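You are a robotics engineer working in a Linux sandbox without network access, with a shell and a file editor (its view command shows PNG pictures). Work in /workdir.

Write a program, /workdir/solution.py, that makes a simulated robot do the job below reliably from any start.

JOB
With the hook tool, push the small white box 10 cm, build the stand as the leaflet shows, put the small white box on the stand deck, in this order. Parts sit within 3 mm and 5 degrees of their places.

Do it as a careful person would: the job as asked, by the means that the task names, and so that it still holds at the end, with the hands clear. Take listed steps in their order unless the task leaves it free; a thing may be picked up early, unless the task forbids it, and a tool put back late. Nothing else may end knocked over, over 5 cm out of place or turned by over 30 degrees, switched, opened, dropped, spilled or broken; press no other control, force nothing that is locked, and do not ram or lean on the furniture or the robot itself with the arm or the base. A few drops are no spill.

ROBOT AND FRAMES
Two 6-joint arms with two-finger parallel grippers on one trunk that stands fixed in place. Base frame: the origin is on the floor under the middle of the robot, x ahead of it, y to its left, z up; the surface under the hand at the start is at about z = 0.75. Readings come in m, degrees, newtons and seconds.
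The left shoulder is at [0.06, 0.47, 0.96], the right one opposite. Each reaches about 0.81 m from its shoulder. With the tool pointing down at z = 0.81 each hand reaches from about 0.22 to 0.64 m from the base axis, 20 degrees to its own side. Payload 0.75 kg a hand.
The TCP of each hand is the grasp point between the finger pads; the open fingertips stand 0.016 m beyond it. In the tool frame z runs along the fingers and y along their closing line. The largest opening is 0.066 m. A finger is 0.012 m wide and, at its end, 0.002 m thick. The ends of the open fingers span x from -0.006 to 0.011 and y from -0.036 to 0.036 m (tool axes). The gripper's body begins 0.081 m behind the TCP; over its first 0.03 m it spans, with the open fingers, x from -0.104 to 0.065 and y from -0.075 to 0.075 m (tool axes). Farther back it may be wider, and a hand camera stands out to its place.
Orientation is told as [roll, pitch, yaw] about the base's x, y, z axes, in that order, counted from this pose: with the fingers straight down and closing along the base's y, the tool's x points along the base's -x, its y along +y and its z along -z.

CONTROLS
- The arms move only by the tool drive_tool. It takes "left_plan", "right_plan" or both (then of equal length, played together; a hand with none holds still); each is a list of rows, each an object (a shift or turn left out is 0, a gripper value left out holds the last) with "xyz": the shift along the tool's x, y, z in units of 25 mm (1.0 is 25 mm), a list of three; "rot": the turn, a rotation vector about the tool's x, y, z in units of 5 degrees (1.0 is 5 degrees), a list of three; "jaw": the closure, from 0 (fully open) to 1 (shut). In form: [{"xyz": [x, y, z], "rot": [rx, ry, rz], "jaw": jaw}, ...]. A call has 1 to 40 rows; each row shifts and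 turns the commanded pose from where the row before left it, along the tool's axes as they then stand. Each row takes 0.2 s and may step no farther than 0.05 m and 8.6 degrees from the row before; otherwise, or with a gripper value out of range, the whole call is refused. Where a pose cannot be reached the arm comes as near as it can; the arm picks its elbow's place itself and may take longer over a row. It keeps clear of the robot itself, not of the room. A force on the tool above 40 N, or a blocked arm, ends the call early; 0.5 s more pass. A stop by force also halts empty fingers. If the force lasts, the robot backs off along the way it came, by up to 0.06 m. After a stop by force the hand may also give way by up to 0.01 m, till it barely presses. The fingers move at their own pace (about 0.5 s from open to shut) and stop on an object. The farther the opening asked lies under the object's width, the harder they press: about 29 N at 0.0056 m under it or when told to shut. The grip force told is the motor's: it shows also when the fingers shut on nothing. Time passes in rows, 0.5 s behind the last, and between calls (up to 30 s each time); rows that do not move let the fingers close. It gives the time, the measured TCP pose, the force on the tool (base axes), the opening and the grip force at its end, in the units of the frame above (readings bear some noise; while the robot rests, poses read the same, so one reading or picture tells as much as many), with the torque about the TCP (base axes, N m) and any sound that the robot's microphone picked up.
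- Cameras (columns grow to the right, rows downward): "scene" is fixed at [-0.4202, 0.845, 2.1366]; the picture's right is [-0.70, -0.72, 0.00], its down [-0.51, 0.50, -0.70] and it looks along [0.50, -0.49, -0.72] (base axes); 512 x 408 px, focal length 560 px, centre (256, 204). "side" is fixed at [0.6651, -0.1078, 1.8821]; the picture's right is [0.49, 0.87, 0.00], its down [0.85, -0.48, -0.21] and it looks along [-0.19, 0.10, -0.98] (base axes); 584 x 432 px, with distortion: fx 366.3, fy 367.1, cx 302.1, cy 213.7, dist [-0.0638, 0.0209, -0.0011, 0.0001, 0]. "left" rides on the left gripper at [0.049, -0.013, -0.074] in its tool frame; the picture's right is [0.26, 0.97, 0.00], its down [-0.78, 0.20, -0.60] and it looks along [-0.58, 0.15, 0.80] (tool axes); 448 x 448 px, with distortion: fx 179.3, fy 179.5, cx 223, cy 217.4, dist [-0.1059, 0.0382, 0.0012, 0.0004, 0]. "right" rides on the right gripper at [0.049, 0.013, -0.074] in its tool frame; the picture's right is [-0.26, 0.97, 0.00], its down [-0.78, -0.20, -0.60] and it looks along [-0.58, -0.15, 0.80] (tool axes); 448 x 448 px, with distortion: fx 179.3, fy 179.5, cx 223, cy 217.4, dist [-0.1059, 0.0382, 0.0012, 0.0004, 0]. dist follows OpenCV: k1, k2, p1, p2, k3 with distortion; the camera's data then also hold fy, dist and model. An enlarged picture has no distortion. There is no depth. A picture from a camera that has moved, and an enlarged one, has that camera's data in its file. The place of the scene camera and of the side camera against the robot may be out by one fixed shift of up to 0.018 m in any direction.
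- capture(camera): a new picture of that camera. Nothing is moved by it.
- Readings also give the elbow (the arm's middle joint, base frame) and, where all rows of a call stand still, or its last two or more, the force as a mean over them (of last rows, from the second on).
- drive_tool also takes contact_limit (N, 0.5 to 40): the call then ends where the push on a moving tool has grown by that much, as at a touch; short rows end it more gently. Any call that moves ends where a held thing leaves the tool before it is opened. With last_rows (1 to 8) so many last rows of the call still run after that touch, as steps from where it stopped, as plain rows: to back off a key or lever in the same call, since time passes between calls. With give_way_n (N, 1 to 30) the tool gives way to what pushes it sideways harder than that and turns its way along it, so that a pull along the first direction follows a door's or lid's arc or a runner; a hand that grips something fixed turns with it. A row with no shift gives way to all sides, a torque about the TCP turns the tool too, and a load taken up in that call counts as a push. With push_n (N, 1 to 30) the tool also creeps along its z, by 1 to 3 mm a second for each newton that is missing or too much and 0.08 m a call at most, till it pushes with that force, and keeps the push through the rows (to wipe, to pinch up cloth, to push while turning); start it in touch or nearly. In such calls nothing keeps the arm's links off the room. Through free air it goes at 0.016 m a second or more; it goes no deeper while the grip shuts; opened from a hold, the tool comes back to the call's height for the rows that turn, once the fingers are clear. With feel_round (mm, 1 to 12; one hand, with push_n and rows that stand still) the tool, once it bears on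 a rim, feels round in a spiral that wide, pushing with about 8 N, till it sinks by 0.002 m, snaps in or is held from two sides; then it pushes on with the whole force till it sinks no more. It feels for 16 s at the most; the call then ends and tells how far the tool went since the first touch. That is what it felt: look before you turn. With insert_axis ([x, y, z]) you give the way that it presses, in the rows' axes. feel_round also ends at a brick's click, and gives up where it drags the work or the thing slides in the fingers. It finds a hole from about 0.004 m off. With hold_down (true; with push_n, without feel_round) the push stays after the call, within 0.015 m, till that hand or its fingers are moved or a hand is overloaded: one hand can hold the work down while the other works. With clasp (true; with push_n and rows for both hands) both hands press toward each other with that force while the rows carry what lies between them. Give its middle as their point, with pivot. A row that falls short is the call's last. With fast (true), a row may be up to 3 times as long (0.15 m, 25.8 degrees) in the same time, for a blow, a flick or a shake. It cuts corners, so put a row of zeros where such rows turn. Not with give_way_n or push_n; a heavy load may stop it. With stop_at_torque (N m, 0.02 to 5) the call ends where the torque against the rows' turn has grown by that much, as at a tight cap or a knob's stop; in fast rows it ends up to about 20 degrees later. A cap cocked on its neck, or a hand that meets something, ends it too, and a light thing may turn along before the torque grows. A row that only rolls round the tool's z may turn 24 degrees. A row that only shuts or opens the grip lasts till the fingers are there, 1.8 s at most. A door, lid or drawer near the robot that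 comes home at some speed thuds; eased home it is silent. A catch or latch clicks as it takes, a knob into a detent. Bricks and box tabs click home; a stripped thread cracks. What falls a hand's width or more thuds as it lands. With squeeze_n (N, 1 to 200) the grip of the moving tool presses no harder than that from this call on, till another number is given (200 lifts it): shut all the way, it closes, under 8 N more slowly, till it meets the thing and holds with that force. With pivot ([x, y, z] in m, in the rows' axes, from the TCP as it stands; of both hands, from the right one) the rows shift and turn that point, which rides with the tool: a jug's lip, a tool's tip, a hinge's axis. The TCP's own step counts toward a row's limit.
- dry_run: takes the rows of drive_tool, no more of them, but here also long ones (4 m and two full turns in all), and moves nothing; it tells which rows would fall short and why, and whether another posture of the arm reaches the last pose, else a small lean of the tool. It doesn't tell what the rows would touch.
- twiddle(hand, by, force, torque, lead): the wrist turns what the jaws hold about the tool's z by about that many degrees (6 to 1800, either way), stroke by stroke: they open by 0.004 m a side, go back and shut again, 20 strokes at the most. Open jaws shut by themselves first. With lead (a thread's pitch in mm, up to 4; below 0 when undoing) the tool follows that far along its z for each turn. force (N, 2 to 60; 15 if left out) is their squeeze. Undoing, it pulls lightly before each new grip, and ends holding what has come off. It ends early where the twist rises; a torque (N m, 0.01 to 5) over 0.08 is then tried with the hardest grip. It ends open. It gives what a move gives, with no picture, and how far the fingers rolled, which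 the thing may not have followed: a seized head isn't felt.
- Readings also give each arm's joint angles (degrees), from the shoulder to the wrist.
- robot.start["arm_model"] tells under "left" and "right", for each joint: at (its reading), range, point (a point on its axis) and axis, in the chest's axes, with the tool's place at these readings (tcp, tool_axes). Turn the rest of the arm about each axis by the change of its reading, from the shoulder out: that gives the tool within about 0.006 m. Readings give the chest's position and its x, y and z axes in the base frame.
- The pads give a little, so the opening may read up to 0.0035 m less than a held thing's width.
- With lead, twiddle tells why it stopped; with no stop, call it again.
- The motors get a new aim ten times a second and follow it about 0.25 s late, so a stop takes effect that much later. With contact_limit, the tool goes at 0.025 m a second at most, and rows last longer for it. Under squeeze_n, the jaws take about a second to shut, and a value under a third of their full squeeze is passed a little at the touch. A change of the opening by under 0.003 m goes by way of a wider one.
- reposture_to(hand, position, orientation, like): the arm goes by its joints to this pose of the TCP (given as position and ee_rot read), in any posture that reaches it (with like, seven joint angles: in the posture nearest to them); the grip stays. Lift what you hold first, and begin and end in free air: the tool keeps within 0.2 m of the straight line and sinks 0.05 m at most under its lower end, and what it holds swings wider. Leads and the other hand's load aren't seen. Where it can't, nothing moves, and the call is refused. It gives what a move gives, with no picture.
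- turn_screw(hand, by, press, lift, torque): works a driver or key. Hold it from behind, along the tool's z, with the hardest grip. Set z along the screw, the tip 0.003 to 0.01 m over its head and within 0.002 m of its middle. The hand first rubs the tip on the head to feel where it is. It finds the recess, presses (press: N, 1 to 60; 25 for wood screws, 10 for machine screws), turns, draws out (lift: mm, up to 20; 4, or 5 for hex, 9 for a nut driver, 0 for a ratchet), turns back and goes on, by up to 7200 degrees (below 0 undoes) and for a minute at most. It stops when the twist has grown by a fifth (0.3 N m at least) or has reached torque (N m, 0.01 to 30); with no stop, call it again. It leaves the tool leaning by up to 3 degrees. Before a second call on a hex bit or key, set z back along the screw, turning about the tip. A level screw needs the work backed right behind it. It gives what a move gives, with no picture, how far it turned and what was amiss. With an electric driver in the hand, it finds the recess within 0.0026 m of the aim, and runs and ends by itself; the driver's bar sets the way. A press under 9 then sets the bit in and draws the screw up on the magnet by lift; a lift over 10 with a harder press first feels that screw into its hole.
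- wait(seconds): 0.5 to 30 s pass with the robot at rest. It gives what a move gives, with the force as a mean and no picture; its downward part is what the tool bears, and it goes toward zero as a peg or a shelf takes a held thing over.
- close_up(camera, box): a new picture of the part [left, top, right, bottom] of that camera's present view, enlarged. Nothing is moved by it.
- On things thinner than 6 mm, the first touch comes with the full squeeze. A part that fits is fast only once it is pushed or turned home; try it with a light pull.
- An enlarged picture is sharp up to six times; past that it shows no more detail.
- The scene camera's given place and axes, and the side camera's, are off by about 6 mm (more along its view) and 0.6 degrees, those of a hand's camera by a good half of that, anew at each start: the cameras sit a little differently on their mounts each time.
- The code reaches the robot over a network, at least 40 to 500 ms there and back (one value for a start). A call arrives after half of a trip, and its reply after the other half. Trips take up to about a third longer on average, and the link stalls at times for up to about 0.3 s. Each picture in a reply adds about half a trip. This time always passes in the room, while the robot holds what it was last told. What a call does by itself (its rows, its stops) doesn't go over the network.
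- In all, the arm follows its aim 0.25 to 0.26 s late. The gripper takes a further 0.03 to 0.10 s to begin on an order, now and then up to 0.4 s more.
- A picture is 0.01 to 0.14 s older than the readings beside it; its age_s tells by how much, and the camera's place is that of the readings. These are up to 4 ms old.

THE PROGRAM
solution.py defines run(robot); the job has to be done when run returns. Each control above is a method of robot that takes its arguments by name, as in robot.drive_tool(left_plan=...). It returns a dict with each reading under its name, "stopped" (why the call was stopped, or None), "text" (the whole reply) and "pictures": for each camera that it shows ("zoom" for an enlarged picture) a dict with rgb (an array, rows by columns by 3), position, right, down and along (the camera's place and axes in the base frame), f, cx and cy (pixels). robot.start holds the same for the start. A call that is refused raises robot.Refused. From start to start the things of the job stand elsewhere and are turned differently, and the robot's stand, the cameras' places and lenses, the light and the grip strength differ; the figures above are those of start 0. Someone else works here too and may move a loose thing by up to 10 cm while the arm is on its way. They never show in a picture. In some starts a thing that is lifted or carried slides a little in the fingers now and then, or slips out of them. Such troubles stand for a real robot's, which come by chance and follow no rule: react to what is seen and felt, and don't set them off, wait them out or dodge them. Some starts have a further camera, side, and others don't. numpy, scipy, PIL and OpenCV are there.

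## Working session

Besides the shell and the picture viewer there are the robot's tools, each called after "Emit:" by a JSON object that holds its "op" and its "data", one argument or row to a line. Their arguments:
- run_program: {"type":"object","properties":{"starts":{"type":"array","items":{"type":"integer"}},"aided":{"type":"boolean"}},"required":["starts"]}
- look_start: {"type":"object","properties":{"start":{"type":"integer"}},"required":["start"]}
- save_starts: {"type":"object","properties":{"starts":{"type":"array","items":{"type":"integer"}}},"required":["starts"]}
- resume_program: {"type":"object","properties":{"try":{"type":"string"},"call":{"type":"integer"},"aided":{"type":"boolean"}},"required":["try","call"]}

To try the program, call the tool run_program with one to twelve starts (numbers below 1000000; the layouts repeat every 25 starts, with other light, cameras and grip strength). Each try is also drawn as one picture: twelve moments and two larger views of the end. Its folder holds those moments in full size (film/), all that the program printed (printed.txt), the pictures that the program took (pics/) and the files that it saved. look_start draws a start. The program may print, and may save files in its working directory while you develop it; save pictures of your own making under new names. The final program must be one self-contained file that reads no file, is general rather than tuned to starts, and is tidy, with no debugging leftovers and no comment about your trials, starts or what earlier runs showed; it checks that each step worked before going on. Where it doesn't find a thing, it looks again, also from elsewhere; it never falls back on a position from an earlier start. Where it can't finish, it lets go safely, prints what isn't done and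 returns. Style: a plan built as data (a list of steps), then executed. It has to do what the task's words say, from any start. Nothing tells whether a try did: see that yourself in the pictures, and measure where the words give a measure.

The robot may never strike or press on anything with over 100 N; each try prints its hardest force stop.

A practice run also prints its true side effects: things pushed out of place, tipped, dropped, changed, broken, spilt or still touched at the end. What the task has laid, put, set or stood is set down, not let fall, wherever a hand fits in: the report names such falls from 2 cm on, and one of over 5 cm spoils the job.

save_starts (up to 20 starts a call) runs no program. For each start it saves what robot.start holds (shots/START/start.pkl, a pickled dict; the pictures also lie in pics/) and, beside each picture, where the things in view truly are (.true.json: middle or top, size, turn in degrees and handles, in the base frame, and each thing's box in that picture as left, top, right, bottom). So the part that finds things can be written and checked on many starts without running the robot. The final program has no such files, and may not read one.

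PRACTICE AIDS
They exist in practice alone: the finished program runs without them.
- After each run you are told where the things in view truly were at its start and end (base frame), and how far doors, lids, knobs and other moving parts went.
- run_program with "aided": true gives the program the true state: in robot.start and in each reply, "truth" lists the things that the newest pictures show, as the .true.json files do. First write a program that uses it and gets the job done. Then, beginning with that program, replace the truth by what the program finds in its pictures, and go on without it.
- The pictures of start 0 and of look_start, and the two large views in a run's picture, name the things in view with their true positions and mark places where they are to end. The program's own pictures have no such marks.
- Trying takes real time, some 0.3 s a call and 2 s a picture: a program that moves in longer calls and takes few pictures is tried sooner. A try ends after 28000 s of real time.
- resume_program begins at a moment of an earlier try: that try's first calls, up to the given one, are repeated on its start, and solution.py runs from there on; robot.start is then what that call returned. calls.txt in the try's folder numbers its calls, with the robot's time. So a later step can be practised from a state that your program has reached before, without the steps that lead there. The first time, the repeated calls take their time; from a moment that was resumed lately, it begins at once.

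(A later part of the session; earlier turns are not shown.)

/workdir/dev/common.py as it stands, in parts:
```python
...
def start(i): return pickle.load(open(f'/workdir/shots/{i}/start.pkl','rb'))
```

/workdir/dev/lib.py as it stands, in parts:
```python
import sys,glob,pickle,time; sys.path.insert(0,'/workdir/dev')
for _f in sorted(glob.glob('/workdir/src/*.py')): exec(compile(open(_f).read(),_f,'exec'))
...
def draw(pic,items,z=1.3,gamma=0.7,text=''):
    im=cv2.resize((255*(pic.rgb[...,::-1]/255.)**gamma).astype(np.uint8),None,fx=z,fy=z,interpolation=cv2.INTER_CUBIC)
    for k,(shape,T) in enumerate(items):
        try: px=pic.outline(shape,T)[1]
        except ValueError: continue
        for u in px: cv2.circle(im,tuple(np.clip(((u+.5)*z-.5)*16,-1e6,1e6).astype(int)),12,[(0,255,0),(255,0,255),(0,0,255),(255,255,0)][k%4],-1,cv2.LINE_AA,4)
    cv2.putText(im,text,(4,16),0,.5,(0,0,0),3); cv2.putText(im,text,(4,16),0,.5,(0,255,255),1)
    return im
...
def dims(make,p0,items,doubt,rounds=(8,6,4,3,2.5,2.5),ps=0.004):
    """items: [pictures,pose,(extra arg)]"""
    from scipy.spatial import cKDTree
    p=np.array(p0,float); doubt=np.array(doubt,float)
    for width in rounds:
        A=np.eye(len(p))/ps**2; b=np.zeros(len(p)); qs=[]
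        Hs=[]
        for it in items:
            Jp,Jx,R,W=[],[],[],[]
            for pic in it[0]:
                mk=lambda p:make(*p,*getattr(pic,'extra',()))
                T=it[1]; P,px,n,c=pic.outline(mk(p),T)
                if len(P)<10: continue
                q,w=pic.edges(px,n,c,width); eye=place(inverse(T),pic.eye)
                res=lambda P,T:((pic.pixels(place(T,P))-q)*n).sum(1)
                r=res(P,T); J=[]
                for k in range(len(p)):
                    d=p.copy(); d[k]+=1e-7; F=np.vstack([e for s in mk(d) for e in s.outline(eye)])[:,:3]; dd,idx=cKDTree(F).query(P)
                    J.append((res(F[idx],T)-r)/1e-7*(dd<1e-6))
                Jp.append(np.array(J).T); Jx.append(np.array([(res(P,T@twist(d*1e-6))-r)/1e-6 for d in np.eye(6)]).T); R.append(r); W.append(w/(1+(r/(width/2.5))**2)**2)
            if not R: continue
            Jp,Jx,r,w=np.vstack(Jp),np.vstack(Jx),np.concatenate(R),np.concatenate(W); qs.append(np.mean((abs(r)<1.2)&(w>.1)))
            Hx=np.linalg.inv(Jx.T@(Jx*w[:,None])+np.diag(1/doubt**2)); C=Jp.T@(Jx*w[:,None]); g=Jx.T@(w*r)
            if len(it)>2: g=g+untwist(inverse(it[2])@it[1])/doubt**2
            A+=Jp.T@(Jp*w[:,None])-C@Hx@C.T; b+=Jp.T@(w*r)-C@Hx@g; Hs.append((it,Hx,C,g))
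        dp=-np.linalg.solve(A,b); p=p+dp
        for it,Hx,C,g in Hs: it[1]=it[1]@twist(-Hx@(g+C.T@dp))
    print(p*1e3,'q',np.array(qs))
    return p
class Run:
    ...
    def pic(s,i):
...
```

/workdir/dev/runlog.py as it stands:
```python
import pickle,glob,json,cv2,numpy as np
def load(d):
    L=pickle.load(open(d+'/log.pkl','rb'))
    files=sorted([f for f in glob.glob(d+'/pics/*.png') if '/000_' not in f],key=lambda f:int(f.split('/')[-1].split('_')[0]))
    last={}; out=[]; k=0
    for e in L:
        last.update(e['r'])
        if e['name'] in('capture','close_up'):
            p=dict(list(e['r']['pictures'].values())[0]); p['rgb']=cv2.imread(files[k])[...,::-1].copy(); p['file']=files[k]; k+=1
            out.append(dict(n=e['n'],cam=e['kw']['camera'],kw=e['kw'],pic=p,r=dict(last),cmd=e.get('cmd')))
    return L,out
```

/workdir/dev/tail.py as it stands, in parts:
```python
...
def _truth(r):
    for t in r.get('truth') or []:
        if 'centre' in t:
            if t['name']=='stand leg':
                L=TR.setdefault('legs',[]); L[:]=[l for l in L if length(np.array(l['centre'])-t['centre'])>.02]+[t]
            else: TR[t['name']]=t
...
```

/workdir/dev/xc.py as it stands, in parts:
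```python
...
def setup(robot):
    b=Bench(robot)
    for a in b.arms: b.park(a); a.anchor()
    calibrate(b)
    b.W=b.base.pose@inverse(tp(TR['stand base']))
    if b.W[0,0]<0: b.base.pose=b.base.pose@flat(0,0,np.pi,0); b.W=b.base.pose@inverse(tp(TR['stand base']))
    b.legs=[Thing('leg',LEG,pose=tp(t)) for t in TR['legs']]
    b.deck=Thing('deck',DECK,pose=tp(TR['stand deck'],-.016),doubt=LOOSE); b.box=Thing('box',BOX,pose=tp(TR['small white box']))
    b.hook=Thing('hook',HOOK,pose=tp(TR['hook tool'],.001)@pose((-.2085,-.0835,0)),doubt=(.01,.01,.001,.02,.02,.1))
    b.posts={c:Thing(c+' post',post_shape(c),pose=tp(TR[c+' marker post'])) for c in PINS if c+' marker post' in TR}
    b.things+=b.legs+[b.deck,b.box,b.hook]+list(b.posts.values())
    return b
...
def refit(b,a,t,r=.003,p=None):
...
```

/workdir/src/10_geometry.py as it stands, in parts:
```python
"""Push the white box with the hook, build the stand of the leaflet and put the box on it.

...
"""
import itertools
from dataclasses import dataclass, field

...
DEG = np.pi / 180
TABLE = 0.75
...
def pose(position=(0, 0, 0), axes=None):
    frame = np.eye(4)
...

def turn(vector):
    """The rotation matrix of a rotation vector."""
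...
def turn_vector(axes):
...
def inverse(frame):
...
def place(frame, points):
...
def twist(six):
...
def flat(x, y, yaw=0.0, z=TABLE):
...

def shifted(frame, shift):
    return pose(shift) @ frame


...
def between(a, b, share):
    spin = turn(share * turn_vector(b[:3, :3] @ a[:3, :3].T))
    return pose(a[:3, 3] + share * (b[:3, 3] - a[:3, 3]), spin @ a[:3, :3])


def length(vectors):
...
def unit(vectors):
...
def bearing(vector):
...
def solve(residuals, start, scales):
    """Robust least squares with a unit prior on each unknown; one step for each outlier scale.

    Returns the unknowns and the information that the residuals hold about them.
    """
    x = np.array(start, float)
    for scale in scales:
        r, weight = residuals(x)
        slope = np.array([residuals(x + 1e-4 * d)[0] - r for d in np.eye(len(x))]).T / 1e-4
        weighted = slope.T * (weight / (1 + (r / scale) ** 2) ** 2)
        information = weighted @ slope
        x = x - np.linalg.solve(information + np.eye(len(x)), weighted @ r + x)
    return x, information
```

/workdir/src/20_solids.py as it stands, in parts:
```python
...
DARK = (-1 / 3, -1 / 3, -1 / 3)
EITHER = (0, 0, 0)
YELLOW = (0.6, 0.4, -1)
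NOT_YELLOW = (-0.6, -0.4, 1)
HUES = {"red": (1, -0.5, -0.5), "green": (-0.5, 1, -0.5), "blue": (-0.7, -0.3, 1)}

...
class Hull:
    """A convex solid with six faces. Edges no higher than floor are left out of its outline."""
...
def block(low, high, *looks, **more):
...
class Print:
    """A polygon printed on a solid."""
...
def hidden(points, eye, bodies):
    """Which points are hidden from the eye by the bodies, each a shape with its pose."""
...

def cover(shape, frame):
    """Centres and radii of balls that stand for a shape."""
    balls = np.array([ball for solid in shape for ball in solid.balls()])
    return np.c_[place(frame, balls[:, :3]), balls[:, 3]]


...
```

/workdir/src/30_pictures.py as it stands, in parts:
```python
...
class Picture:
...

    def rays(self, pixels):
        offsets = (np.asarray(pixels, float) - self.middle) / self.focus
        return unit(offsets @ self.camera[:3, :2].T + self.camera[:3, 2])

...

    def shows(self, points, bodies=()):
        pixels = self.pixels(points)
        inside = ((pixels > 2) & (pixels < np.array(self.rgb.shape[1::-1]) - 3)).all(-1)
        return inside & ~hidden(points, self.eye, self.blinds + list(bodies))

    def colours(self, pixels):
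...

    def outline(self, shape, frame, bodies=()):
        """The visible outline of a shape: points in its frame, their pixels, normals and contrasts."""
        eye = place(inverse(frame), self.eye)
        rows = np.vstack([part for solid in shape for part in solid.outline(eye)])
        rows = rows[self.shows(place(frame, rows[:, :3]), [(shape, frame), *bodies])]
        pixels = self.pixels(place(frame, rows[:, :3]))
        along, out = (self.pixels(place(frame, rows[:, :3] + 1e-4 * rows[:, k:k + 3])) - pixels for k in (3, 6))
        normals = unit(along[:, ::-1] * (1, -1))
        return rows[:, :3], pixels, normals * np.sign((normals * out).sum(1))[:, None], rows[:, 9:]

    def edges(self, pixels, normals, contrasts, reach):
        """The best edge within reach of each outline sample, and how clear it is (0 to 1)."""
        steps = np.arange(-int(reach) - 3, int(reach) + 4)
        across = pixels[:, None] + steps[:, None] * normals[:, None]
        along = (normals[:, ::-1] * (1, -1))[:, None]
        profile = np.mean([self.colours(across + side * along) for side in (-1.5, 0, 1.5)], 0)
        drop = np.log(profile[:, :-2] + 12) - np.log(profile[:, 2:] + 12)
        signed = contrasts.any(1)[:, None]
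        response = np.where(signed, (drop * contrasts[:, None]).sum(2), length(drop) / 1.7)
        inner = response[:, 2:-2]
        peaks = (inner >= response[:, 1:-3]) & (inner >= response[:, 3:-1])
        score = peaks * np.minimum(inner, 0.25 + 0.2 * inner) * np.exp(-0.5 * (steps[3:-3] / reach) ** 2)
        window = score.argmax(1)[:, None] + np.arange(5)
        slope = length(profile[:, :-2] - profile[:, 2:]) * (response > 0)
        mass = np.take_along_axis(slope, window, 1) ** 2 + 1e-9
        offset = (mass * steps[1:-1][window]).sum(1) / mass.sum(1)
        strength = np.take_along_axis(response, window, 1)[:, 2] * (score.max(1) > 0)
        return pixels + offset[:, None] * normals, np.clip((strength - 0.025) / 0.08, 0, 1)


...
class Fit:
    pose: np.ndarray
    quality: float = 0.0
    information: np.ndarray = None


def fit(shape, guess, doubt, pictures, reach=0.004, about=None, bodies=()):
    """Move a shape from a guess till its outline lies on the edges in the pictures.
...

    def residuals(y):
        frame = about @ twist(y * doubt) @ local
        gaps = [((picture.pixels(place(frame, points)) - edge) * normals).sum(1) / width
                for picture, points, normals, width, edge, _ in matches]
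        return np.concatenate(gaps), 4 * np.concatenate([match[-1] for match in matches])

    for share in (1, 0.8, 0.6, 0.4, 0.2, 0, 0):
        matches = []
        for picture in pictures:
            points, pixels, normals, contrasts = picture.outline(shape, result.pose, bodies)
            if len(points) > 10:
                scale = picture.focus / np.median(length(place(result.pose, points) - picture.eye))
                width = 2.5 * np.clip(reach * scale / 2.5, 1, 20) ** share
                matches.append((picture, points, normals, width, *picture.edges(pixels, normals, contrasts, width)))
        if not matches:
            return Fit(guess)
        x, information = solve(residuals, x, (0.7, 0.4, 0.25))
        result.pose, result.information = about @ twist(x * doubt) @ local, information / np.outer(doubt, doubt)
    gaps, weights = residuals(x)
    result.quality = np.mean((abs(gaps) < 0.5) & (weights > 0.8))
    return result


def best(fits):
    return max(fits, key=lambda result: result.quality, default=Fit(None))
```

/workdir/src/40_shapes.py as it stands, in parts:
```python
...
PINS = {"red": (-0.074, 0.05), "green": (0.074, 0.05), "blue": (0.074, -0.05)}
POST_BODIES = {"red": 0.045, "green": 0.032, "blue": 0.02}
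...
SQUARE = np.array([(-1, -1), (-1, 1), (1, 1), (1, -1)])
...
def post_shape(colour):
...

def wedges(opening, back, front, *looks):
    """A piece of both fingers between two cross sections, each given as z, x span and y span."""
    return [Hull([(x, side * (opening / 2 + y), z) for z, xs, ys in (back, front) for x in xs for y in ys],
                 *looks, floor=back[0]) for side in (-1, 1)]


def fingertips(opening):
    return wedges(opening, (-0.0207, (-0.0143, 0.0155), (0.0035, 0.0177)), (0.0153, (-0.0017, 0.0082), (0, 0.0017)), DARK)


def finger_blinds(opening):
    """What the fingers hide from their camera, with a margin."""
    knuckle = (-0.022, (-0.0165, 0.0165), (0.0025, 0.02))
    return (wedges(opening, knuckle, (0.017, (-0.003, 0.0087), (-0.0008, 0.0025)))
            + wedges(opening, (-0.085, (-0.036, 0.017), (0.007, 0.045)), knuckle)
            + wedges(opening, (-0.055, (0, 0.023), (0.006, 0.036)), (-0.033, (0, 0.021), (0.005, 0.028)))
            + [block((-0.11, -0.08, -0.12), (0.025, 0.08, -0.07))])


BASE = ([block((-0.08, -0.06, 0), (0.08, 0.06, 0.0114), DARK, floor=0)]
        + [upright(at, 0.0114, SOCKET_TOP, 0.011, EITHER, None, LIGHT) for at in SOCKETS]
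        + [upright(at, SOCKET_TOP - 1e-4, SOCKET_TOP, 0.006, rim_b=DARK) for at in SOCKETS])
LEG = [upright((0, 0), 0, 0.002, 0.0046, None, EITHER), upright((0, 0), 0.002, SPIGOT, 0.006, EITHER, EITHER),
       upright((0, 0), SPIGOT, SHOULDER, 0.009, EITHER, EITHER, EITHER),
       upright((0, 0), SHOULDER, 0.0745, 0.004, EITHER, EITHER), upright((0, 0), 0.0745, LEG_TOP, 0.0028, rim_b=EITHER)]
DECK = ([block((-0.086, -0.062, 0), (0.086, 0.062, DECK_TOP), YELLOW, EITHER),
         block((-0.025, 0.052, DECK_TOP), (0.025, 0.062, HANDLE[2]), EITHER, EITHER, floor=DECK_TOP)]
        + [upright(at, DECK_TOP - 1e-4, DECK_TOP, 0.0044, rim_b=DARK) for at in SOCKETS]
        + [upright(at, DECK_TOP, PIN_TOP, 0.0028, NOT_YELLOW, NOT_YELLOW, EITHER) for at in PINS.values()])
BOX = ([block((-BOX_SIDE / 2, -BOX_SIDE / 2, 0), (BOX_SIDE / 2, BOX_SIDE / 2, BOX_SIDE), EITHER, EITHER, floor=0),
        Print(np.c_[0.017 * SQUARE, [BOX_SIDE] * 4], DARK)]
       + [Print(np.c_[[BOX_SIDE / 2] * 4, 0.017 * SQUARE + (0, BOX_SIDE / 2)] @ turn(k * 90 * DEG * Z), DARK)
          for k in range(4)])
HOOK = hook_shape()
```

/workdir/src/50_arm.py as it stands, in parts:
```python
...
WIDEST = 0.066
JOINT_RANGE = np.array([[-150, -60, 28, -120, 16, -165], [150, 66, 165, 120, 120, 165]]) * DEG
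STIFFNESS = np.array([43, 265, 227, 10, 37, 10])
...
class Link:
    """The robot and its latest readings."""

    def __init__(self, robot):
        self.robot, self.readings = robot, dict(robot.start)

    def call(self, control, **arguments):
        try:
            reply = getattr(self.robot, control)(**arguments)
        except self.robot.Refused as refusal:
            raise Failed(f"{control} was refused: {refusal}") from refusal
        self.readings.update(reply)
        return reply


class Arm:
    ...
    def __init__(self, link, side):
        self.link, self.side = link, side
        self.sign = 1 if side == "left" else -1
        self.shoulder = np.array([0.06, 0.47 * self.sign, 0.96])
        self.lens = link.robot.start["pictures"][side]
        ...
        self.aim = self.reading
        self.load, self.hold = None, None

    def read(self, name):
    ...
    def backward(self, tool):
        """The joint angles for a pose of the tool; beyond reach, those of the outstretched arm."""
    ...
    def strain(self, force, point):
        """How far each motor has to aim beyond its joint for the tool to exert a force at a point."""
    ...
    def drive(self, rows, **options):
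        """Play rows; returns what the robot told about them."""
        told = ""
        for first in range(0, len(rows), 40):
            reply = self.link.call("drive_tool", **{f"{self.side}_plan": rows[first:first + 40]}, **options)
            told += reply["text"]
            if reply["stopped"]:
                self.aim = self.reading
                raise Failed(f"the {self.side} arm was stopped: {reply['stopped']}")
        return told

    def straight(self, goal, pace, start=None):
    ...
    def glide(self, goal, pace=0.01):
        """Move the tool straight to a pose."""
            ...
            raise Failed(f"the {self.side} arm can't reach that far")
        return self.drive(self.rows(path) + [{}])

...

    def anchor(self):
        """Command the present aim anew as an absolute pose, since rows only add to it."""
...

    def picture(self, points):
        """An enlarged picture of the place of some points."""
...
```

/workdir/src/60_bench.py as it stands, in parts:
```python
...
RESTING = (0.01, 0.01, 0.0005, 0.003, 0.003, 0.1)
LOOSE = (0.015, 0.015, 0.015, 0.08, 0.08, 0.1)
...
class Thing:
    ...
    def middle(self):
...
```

View /tmp/a.png

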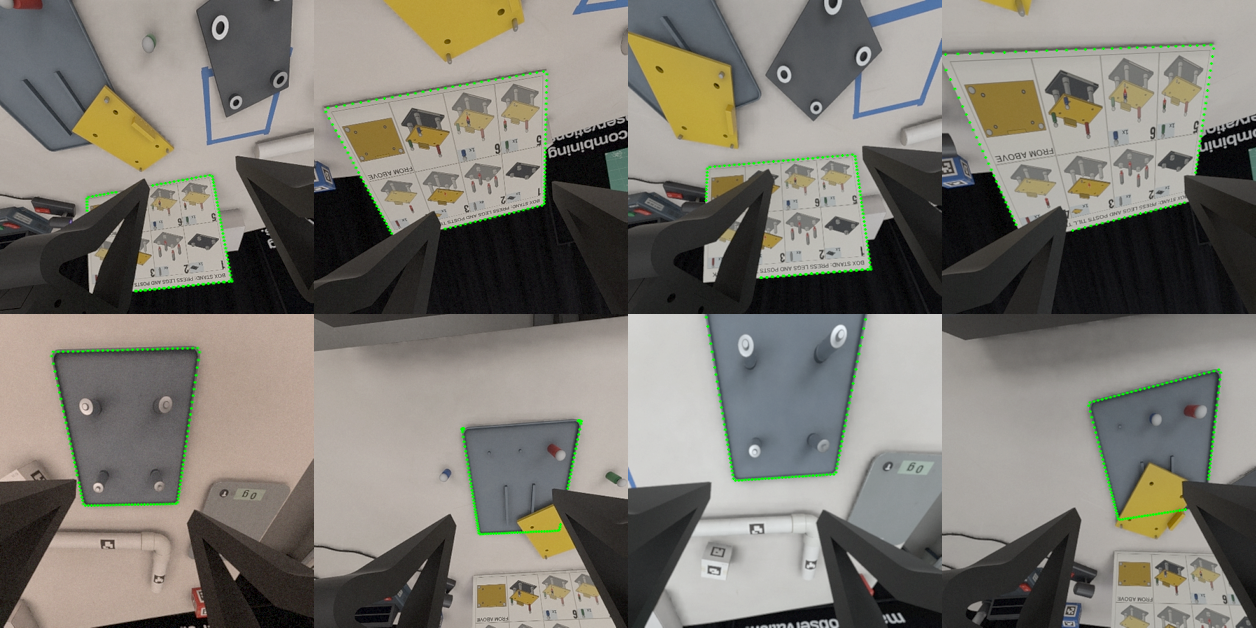

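```bash
cd /workdir && cp src/45_seek.py dev/old_seek.py && python - <<'E'
import re
p='src/30_pictures.py'; s=open(p).read()
old=s[s.index('    def outline(self, shape, frame, bodies=()):'):s.index('    def edges(')]
new='''    def outline(self, shape, frame):
        """The outline of a shape: points in its frame, and their pixels, normals and contrasts."""
        eye = place(inverse(frame), self.eye)
        rows = np.vstack([part for solid in shape for part in solid.outline(eye)])
        rows = rows[~hidden(rows[:, :3], eye, [(shape, pose())])]
        pixels = self.pixels(place(frame, rows[:, :3]))
        along, out = (self.pixels(place(frame, rows[:, :3] + 1e-4 * rows[:, k:k + 3])) - pixels for k in (3, 6))
        normals = unit(along[:, ::-1] * (1, -1))
        return rows[:, :3], pixels, normals * np.sign((normals * out).sum(1))[:, None], rows[:, 9:]

'''
s=s.replace(old,new)
s=s.replace('''            points, pixels, normals, contrasts = picture.outline(shape, result.pose, bodies)
''','''            outline = picture.outline(shape, result.pose)
            shown = picture.shows(place(result.pose, outline[0]), bodies)
            points, pixels, normals, contrasts = (column[shown] for column in outline)
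            result.shown = max(result.shown, shown.mean())
''').replace('''        matches = []
''','''        matches, result.shown = [], 0
''').replace('''    quality: float = 0.0
''','''    quality: float = 0.0
    shown: float = 0.0
''')
a=s.index('    def rays('); b=s.index('    def shows(')
s=s[:a]+s[b:]
open(p,'w').write(s)
p='src/40_shapes.py'; s=open(p).read()
a=s.index('def fingertips'); b=s.index('def finger_blinds'); s=s[:a]+s[b:]
s=s.replace('''def wedges(''','''def leaflet_shape():
    sheet = pose(axes=turn(61 * DEG * X))
    corners = place(sheet, list(itertools.product((-0.211, 0.211), (0.002, 0.303), (-0.003, 0))))
    return [Hull(corners, EITHER, EITHER), block((-0.2, 0.1, 0), (0.2, 0.19, 0.12)),
            Print(place(sheet, np.c_[SQUARE * (0.044, 0.0315) + (0.1517, 0.066), [0] * 4]), YELLOW)]


def wedges(''')
s+='''TRAY = ([block((-0.105, -0.12, 0), (0.105, 0.12, 0.004)), Print(np.c_[SQUARE * (0.1035, 0.118), [0.013] * 4], DARK)]
        + [block((x - 0.002, -0.12, 0), (x + 0.002, 0.12, 0.012)) for x in (-0.103, 0.103)]
        + [block((-0.105, y - 0.002, 0), (0.105, y + 0.002, 0.012)) for y in (-0.118, 0.118)])
LEAFLET = leaflet_shape()
'''
open(p,'w').write(s)
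p='src/10_geometry.py'; s=open(p).read(); s=s.replace('import itertools\n','import functools\nimport itertools\n'); open(p,'w').write(s)
p='dev/lib.py'; s=open(p).read()
s=s.replace("try: px=pic.outline(shape,T)[1]","try: px=vis(pic,shape,T)[1]").replace("P,px,n,c=pic.outline(mk(p),T)","P,px,n,c=vis(pic,mk(p),T)")
s+='''
def vis(pic,shape,T):
    o=pic.outline(shape,T); m=pic.shows(place(T,o[0])); return [c[m] for c in o]
def tp(t,dz=None): return flat(*t['centre'][:2],t['yaw']*DEG,t['foot_top_z'][0] if dz is None else t['centre'][2]+dz)
'''
open(p,'w').write(s)
E
cat > src/45_seek.py <<'E'


# ---------------------------------------------------------------- seeking shapes in pictures

def edge_maps(picture, zoom):
    """For a contrast, maps of how clear an edge lies near each pixel, one for each of 16 normals."""
    logs = np.log(cv2.resize(picture.smooth, None, fx=zoom, fy=zoom, interpolation=cv2.INTER_AREA) + 12)
    slopes = np.array([cv2.Sobel(logs, -1, 1, 0), cv2.Sobel(logs, -1, 0, 1)]) / 4
    angles = np.arange(16) * np.pi / 8
    drops = -np.tensordot(np.c_[np.cos(angles), np.sin(angles)].astype(np.float32), slopes, 1)
    rows, columns = np.indices(logs.shape[:2])
    pixels = (np.c_[columns.ravel(), rows.ravel()] + 0.5) / zoom - 0.5
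    ahead = place(picture.camera, 0.2 * np.c_[(pixels - picture.middle) / picture.focus, [1] * len(pixels)])
    blind = ~picture.shows(ahead).reshape(rows.shape)

    @functools.cache
    def maps(contrast):
        response = drops @ np.float32(contrast) if any(contrast) else length(drops) / 1.7
        clear = np.clip((response - 0.7 * abs(np.roll(response, 4, 0)) - 0.025) / 0.08, 0, 1)
        near = np.array([cv2.blur(cv2.dilate(layer, np.ones((3, 3))), (3, 3)) for layer in clear])
        near[:, blind] = 0.3
        return np.pad(near, ((0, 0), (1, 1), (1, 1)), constant_values=0.3)

    return maps


def guesses(shape, stances, picture, middle, span, count):
    """The poses on the table, within span of a point, at which a shape's outline best meets edges.

    Each stance is a pose in which the shape can rest, with the order of its symmetry about the vertical.
    """
    balls = cover(shape, pose())[:, :3]
    centre = (balls.min(0) + balls.max(0)) / 2
    radius = length(balls - centre).max()
    step = np.clip(radius / 16, 0.0025, 0.01)
    zoom = min(1, 2.5 * length(middle - picture.eye) / (step * picture.focus))
    maps, ranked = edge_maps(picture, zoom), []
    tiles = int(np.ceil(span / (24 * step)))
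    width = 2 * span / tiles
    steps = np.arange(-width / 2, width / 2, step)
    shifts = np.array(list(itertools.product(steps, steps, [0])))
    offsets = (np.arange(tiles) + 0.5) * width - span
    for (stance, fold), x, y in itertools.product(stances, offsets, offsets):
        for yaw in np.linspace(0, 2 * np.pi / fold, 1 + int(4 * radius / step / fold), endpoint=False):
            frame = flat(middle[0] + x, middle[1] + y, yaw) @ shifted(stance, -place(stance, centre) * (1, 1, 0))
            outline = picture.outline(shape, frame)
            points, _, normals, contrasts = (column[::1 + len(column) // 90] for column in outline)
            sectors = np.round(bearing(normals.T) * 8 / np.pi).astype(int) % 16
            pixels = ((picture.pixels(place(frame, points)[:, None] + shifts) + 0.5) * zoom + 1).astype(int)
            scores = np.zeros(len(shifts))
            for contrast, sector, (columns, rows) in zip(contrasts, sectors, pixels.transpose(0, 2, 1)):
                layer = maps(tuple(contrast))[sector]
                scores += layer.take(np.ravel_multi_index((rows, columns), layer.shape, "clip")) / len(points)
            ranked.append((scores.max(), shifted(frame, shifts[scores.argmax()])))
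    kept = []
    for _, frame in sorted(ranked, key=lambda entry: -entry[0]):
        if len(kept) < count and all(length(place(frame, balls) - place(other, balls)).max() > 4 * step for other in kept):
            kept.append(frame)
    return kept
E
cat > dev/s1.py <<'E'
import sys; sys.path.insert(0,'/workdir/dev')
from lib import *
def trs(r,n):
    o={}
    for c in r.calls+[dict(r=r.L['start'])]:
        for t in c['r'].get('truth') or []:
            if n in t['name'] and 'centre' in t: o[tuple(t['centre'])]=t
    return list(o.values())
lying=lambda r:pose((0,0,r+.002),turn(90*DEG*Y))
UP=pose()
ON=(.01,.01,.003,.05,.05,.1)
K={'stand base':(BASE,[(UP,2)],RESTING,(0,0,.014)),'white box':(BOX,[(UP,4)],RESTING,(0,0,.034)),'hook':(HOOK,[(pose(.021*Z),1)],(.01,.01,.001,.02,.02,.1),(.2085,.0835,0)),'stand deck':(DECK,[(pose(.01*Z),1)],LOOSE,(0,0,.016)),
 'tray':(TRAY,[(UP,2)],RESTING,(0,0,.009)),'leaflet':(LEAFLET,[(UP,1)],RESTING,(0,.094,.133)),'stand leg':(LEG,[(pose(.005*Z),99),(lying(.009),1)],ON,(0,0,.038))}
for c in PINS: K[c+' marker post']=(post_shape(c),[(pose(.002*Z),99),(lying(.008),1)],ON,(0,0,(POST_BODIES[c]+.021)/2))
r=Run(sys.argv[1])
for i,m in ((14,(.5,.1)),(16,(.55,.38)),(19,(.33,-.1)),(21,(.36,-.4)),(23,(.6,-.25))):
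    p=r.pic(i); print(i,end=' ')
    for n,(sh,st,d,c) in K.items():
        t0=time.time(); G=guesses(sh,st,p,np.r_[m,TABLE],.2,6 if 'leg' in n else 3); t1=time.time(); T=np.array([t['centre'] for t in trs(r,n)]); o=''
        for g in G:
            f=fit(sh,g,d,[p],.008 if sh is not LEG and 'post' not in n else .003); f=fit(sh,f.pose,d,[p],.002); e=length(T-place(f.pose,c)).min()
            o+=' %d/%d%s'%(f.quality*100,f.shown*9.9,'*' if e<.012 else '')
        print('|',n.replace('stand ','')[:5],'%.1f+%.1f'%(t1-t0,time.time()-t1),o,end='')
    print()
E
python dev/s1.py 007_start0 > /tmp/o0 & python dev/s1.py 007_start2 > /tmp/o2; wait; cat /tmp/o0 /tmp/o2
```

```text
14 | base 2.4+0.3  97/8* 59/7* 45/7| white 3.8+0.3  95/9* 95/9* 34/9| hook 1.2+0.3  14/9 29/7 17/6| deck 3.0+0.3  33/9 25/9 35/9| tray 0.4+0.2  39/7 42/6 39/7| leafl 1.3+0.3  29/6 18/8 26/6| leg 10.7+0.3  55/9 63/9 44/9 52/9 50/9 51/9| red m 6.4+0.1  45/9 54/9 50/9| green 4.2+0.1  52/4 65/3 46/6| blue  4.0+0.2  55/9 48/9 44/9
16 | base 1.6+0.2  32/7 31/6 35/6| white 2.3+0.1  71/1 92/2* 22/6| hook 0.9+0.1  76/8* 42/8 30/8| deck 2.9+0.3  31/8 23/9 32/8| tray 0.3+0.1  73/9* 96/9* 49/9| leafl 0.9+0.1  35/6 21/7 34/2| leg 11.1+0.3  90/9* 90/9* 75/9* 76/9* 59/9 49/9| red m 6.2+0.1  62/4 33/7 66/4| green 3.8+0.1  37/8 48/5 24/9| blue  3.1+0.1  48/9 51/9 43/9
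19 | base 1.2+0.2  95/7* 46/9* 43/8| white 2.0+0.2  25/9 23/9 28/9| hook 1.2+0.2  25/8 28/9 17/9| deck 2.5+0.2  37/6 32/8 38/9| tray 0.2+0.1  52/5 59/5 59/5| leafl 0.9+0.0  0/0 0/0 0/0| leg 8.8+0.2  47/9 50/9 54/9 49/9 54/9 47/9| red m 5.3+0.1  93/9* 59/9 52/9| green 3.6+0.1  96/9* 47/6 49/9| blue  2.8+0.1  54/9 49/9 46/9
21 | base 1.7+0.2  28/5 20/7 22/7| white 2.3+0.2  33/9 31/9 24/9| hook 1.1+0.1  34/9 24/9 18/9| deck 2.4+0.2  60/6* 32/6 92/3*| tray 0.4+0.1  67/8* 52/8 27/7| leafl 1.0+0.1  19/5 33/5 22/5| leg 10.3+0.4  47/9 57/6 46/9 46/9 64/6 35/9| red m 5.8+0.1  88/9* 50/9 42/9| green 4.3+0.1  45/9 45/9 38/9| blue  3.6+0.1  88/9* 25/9 52/9
23 | base 1.4+0.2  38/8 31/9 32/8| white 2.2+0.2  44/9 48/9 49/9| hook 0.9+0.1  29/9 31/6 38/6| deck 3.5+0.3  86/9* 63/9* 26/9| tray 0.4+0.1  24/5* 34/5* 36/7| leafl 1.4+0.1  32/8 38/6 23/7| leg 8.7+0.2  62/9 63/9 68/9 49/9 60/8 53/9| red m 5.2+0.1  62/9 52/9 57/9| green 3.1+0.1  68/9* 60/9 51/9| blue  3.0+0.1  40/9 48/9 52/9
14 | base 2.5+0.3  93/7* 53/6* 38/6*| white 3.7+0.2  32/9 34/9 32/9| hook 1.3+0.2  14/8 22/9 22/5| deck 3.3+0.4  33/9 37/9 26/8| tray 0.5+0.1  50/6 47/6 36/8| leafl 0.9+0.1  40/3 55/5 29/5| leg 11.2+0.4  53/9 56/9 51/9 45/9 47/8 62/8| red m 6.4+0.2  41/5 55/6 43/4| green 5.1+0.2  93/9* 49/7 33/3| blue  3.2+0.2  68/9 35/9 48/8
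16 | base 1.9+0.2  36/5 36/5 31/5| white 2.5+0.3  85/9* 85/9* 84/9*| hook 1.0+0.2  80/8* 50/6 36/9| deck 2.9+0.3  32/6 32/6 25/7| tray 0.7+0.2  95/6* 40/9 21/9| leafl 1.3+0.2  22/5 50/3 32/5| leg 10.1+0.3  64/9* 59/9 41/9 43/9 57/9 52/9| red m 5.6+0.1  41/5 37/6 41/5| green 4.1+0.1  50/6 41/7 31/9| blue  3.2+0.1  46/7 28/9 30/9
19 | base 1.5+0.2  92/9* 36/9* 36/9*| white 2.3+0.2  39/7 30/6 31/6| hook 0.7+0.2  26/9 28/9 30/9| deck 2.2+0.2  30/9 25/9 33/8| tray 0.2+0.1  42/8 10/7 34/8| leafl 1.1+0.1  29/2 55/3 19/6| leg 9.8+0.3  46/9 53/9 53/9 45/9 45/9 42/9| red m 5.6+0.2  96/9* 30/9 59/9| green 3.3+0.1  48/9* 30/6 46/4| blue  3.6+0.1  58/9 38/9 42/9
21 | base 1.2+0.2  20/9 24/9 18/8| white 2.0+0.1  32/9 26/9 29/8| hook 0.9+0.2  28/7 30/6 33/9| deck 2.6+0.3  86/8* 48/8 85/8*| tray 0.3+0.1  77/8* 25/8 47/8| leafl 0.8+0.1  33/4 25/2 52/1| leg 10.1+0.2  46/9 50/9 47/9 46/7 43/9 48/9| red m 5.3+0.1  87/9* 78/9 72/9| green 4.6+0.1  81/9 75/8 80/9| blue  4.6+0.3  46/9* 41/9 42/9
23 | base 2.8+0.2  99/8* 44/9* 30/9| white 2.3+0.3  56/9 56/9 45/9| hook 1.4+0.2  43/9 40/9 34/6| deck 3.1+0.3  88/9* 67/9* 32/9| tray 0.3+0.1  39/9 63/7 48/6| leafl 0.8+0.1  34/7 31/8 23/7| leg 9.3+0.4  50/9 50/9 68/9 49/9 66/9 61/9| red m 4.8+0.1  54/6 50/9 42/9| green 3.2+0.1  62/6 88/3 55/9| blue  2.5+0.1  48/9 50/9 43/9
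```

```bash
cd /workdir && cat > /tmp/t.py <<'E'
import sys; sys.argv=['',''] ; s=open('/workdir/dev/s1.py').read(); exec(s[:s.index('r=Run(sys')])
r=Run('007_start2'); p=r.pic(16); sh,st,d,c=K['stand leg']
G=guesses(sh,st[:1],p,np.r_[.38,.4,TABLE],.15,6); F=[fit(sh,fit(sh,g,d,[p],.003).pose,d,[p],.002) for g in G]; print([round(f.quality,2) for f in F])
ims=[draw(p,[(sh,f.pose) for f in F],1.5,1)]
p=r.pic(21); sh,st,d,c=K['green marker post']; G=guesses(sh,st,p,np.r_[.36,-.4,TABLE],.2,3); F=[fit(sh,fit(sh,g,d,[p],.003).pose,d,[p],.002) for g in G]
ims.append(draw(p,[(sh,f.pose) for f in F],1.5,1)); sheet(ims,2)
for rn in('007_start0','007_start2'):
  r=Run(rn)
  for i in (14,19,21):
    p=r.pic(i); o=''
    for c in PINS:
        t=trs(r,c+' marker')[0]; f=fit(post_shape(c),tp(t),ON,[p],.005); P=place(f.pose,[(0,0,POST_BODIES[c]*.3)]); P=P+.008*unit((p.eye-P)*(1,1,0))
        if p.shows(P)[0] and f.quality>.6: o+=' %s %s'%(c,p.colours(p.pixels(P))[0].astype(int))
    for n in('deck tray','stand deck'):
        P=np.array([trs(r,n)[0]['centre']]); 
        if p.shows(P)[0]: o+=' %s %s'%(n,p.colours(p.pixels(P))[0].astype(int))
    print(o,'table',np.median(p.rgb[:200].reshape(-1,3),0))
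E
python /tmp/t.py
```

```text
[np.float64(0.64), np.float64(0.81), np.float64(0.75), np.float64(0.77), np.float64(0.29), np.float64(0.12)]
 green [44 62 38] table [167.00 141.00 125.00]
 red [62 16 14] green [36 56 36] blue [22 33 57] deck tray [65 71 76] stand deck [141 110  24] table [130.00 122.00 115.00]
 red [54 19 19] green [32 53 32] blue [39 46 67] deck tray [77 83 89] stand deck [167 131  32] table [144.00 135.00 126.00]
 green [50 79 55] table [173.00 173.00 170.00]
 red [71 20 18] deck tray [57 64 71] table [131.00 128.00 124.00]
 red [47 18 19] deck tray [54 60 66] stand deck [156 127  34] table [107.00 104.00 100.00]
```

View /tmp/a.png

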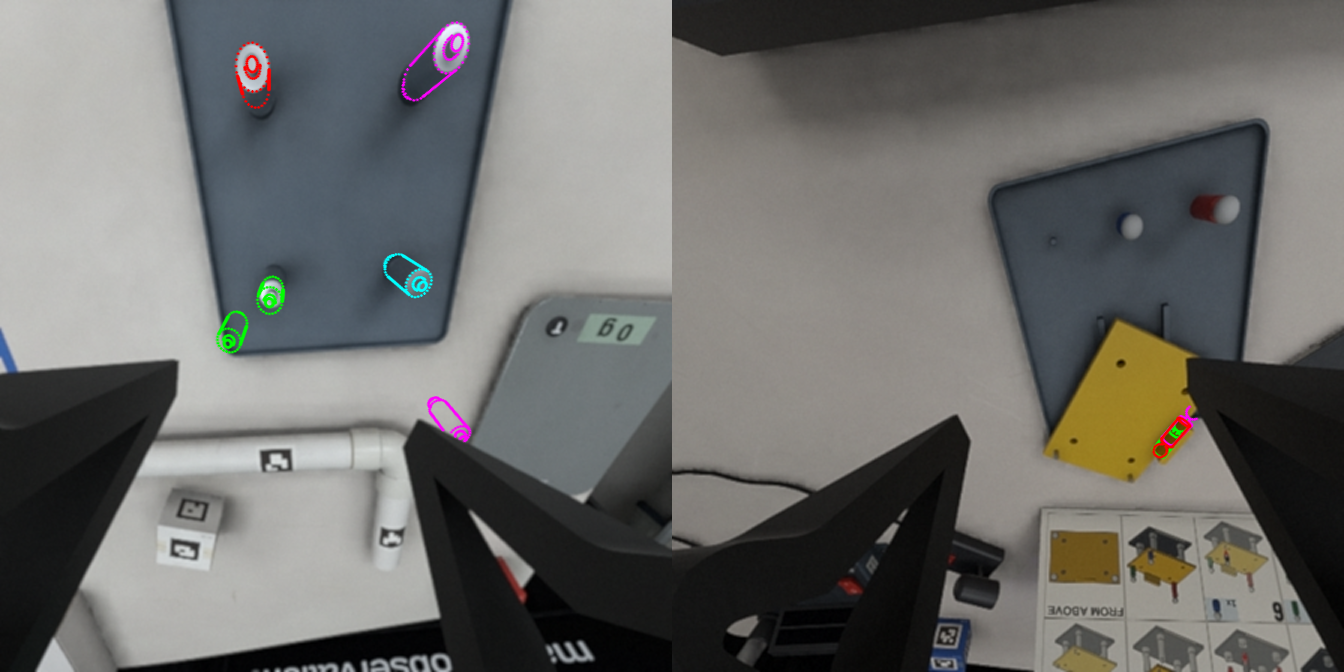

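```bash
cd /workdir && python - <<'E'
p='src/20_solids.py'; s=open(p).read()
s=s.replace('HUES = {"red": (1, -0.5, -0.5), "green": (-0.5, 1, -0.5), "blue": (-0.7, -0.3, 1)}','HUES = {"red": (1, -1.1, 0.1), "green": (-0.8, 1, -0.2), "blue": (-0.7, -0.3, 1)}')
s=s.replace('''def cover(shape, frame):
    """Centres and radii of balls that stand for a shape."""
    balls = np.array([ball for solid in shape for ball in solid.balls()])
    return''','''@functools.cache
def balls_of(*solids):
    return np.array([ball for solid in solids for ball in solid.balls()])


def cover(shape, frame):
    """Centres and radii of balls that stand for a shape."""
    balls = balls_of(*shape)
    return''')
open(p,'w').write(s)
p='src/30_pictures.py'; s=open(p).read()
s=s.replace('''    result.quality = np.mean((abs(gaps) < 0.5) & (weights > 0.8))
''','''    result.quality = np.mean((abs(gaps) < 0.5) & (weights > 0.8))
''').replace('    information: np.ndarray = None\n','').replace('''        x, information = solve(residuals, x, (0.7, 0.4, 0.25))
        result.pose, result.information = about @ twist(x * doubt) @ local, information / np.outer(doubt, doubt)
''','''        x = solve(residuals, x, (0.7, 0.4, 0.25))
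        result.pose = about @ twist(x * doubt) @ local
''')
s=s[:s.index('def best(')]+'''def refit(shape, guess, doubt, picture, about, bodies=(), spread=0.004):
    """Fit a shape roughly, then finely; while that turns out poorly, start again beside the guess."""
    best = Fit(guess)
    for way in (0 * X, X, -X, Y, -Y):
        shift = about[:3, :3] @ way * spread
        rough = fit(shape, shifted(guess, shift), doubt, [picture], 1.5 * spread, shifted(about, shift), bodies)
        fine = fit(shape, rough.pose, doubt, [picture], 0.002, rough.pose @ inverse(guess) @ about, bodies)
        if fine.quality > best.quality + 0.04:
            best = fine
        if best.quality > 0.8:
            break
    return best
'''
open(p,'w').write(s)
p='src/10_geometry.py'; s=open(p).read()
s=s.replace('''one step for each outlier scale.

    Returns the unknowns and the information that the residuals hold about them.
    """''','''one step for each outlier scale."""''').replace('''        information = weighted @ slope
        x = x - np.linalg.solve(information + np.eye(len(x)), weighted @ r + x)
    return x, information''','''        x = x - np.linalg.solve(weighted @ slope + np.eye(len(x)), weighted @ r + x)
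    return x''').replace('''def shifted(''','''def spin(angle):
    return pose(axes=turn(angle * Z))


def shifted(''').replace('''    spin = turn(share * turn_vector(b[:3, :3] @ a[:3, :3].T))
    return pose(a[:3, 3] + share * (b[:3, 3] - a[:3, 3]), spin @ a[:3, :3])''','''    axes = turn(share * turn_vector(b[:3, :3] @ a[:3, :3].T)) @ a[:3, :3]
    return pose(a[:3, 3] + share * (b[:3, 3] - a[:3, 3]), axes)''')
open(p,'w').write(s)
p='src/50_arm.py'; s=open(p).read()
s=s.replace('[[-150, -60, 28, -120, 16, -165], [150, 66, 165, 120, 120, 165]]','[[-150, -60, 26, -150, 16, -168], [150, 68, 165, 150, 120, 168]]')
s=s.replace('''        self.load, self.hold = None, None
''','''        self.load, self.grip, self.hold = None, None, None
''').replace('''    def anchor(self):''','''    def shut(self, squeeze):
        self.drive([{"jaw": 1.0}] + [{}] * 4, squeeze_n=squeeze)

    def press(self, goal, force, point):
        """Aim at a pose, and so far beyond it that a point of the tool bears down with a force."""
        return self.drive(self.rows([self.backward(goal)], self.strain(-force * Z, point)) + [{}])

    def anchor(self):''').replace('''        self.robot, self.readings = robot, dict(robot.start)
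''','''        self.robot, self.readings, self.sounds = robot, dict(robot.start), []
''').replace('''        self.readings.update(reply)
''','''        self.readings.update(reply)
        self.sounds += re.findall(r"snap|click|pop", " ".join(re.findall(r"heard.*", reply["text"])))
''').replace('"""The robot and its latest readings."""','"""The robot, its latest readings and the sounds of parts going home or coming loose."""')
s=s.replace('''        """Play rows; returns what the robot told about them."""
        told = ""
''','').replace('''            told += reply["text"]
''','').replace('''        return told
''','').replace('        return self.drive(','        self.drive(')
open(p,'w').write(s)
p='src/10_geometry.py'; s=open(p).read(); s=s.replace('import itertools\n','import itertools\nimport re\n').replace('dataclass, field','dataclass'); open(p,'w').write(s)
E
python - <<'E'
import pickle
s=pickle.load(open('/workdir/shots/0/start.pkl','rb'))
for k,v in s['arm_model']['left'].items(): print(k,v if k!='joints' else [(j['at'],j['range']) for j in v])
print(s.keys())
import sys; sys.path.insert(0,'/workdir/dev')
L=pickle.load(open('/workdir/runs/009_start23/log.pkl','rb'))
for c in L['calls']:
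    if 'heard' in c['r']['text']: print(c['r']['text'][:900],list(c['r'].keys())); break
E
```

```text
at [50.51, 9.23, 0.0, 79.34, 0.02, 92.16, 50.42]
range [[-175.0, 175.0], [-104.0, 70.0], [0.0, 0.0], [2.0, 178.0], [-175.0, 175.0], [-105.0, 126.0], [-175.0, 175.0]]
point [[0.06, 0.47, -0.048], [0.06, 0.47, 0.0], [0.06, 0.47, 0.0], [0.128, 0.3875, 0.2866], [0.2551, 0.2332, 0.2916], [0.3187, 0.1561, 0.2941], [0.3178, 0.1571, 0.1893]]
axis [[0.0, 0.0, -1.0], [0.7718, 0.6359, 0.0], [0.0, 0.0, 0.0], [0.7718, 0.6359, 0.0], [-0.6357, 0.7715, -0.025], [0.7718, 0.6359, -0.0004], [0.0084, -0.0096, 0.9999]]
slides [False, False, False, False, False, False, False]
tcp [0.3171, 0.158, 0.0943]
tool_axes [[-1.0, 0.0009, 0.0076], [0.0009, 1.0, 0.0096], [-0.0076, 0.0096, -0.9999]]
dict_keys(['stopped', 'text', 'clock', 'left_position', 'left_ee_rot', 'left_ft_force', 'left_moment', 'left_grip_width', 'left_grip_force', 'left_joint angles', 'left_elbow', 'right_position', 'right_ee_rot', 'right_ft_force', 'right_moment', 'right_grip_width', 'right_grip_force', 'right_joint angles', 'right_elbow', 'chest position', 'chest axes', 'pictures', 'arm_model'])
```

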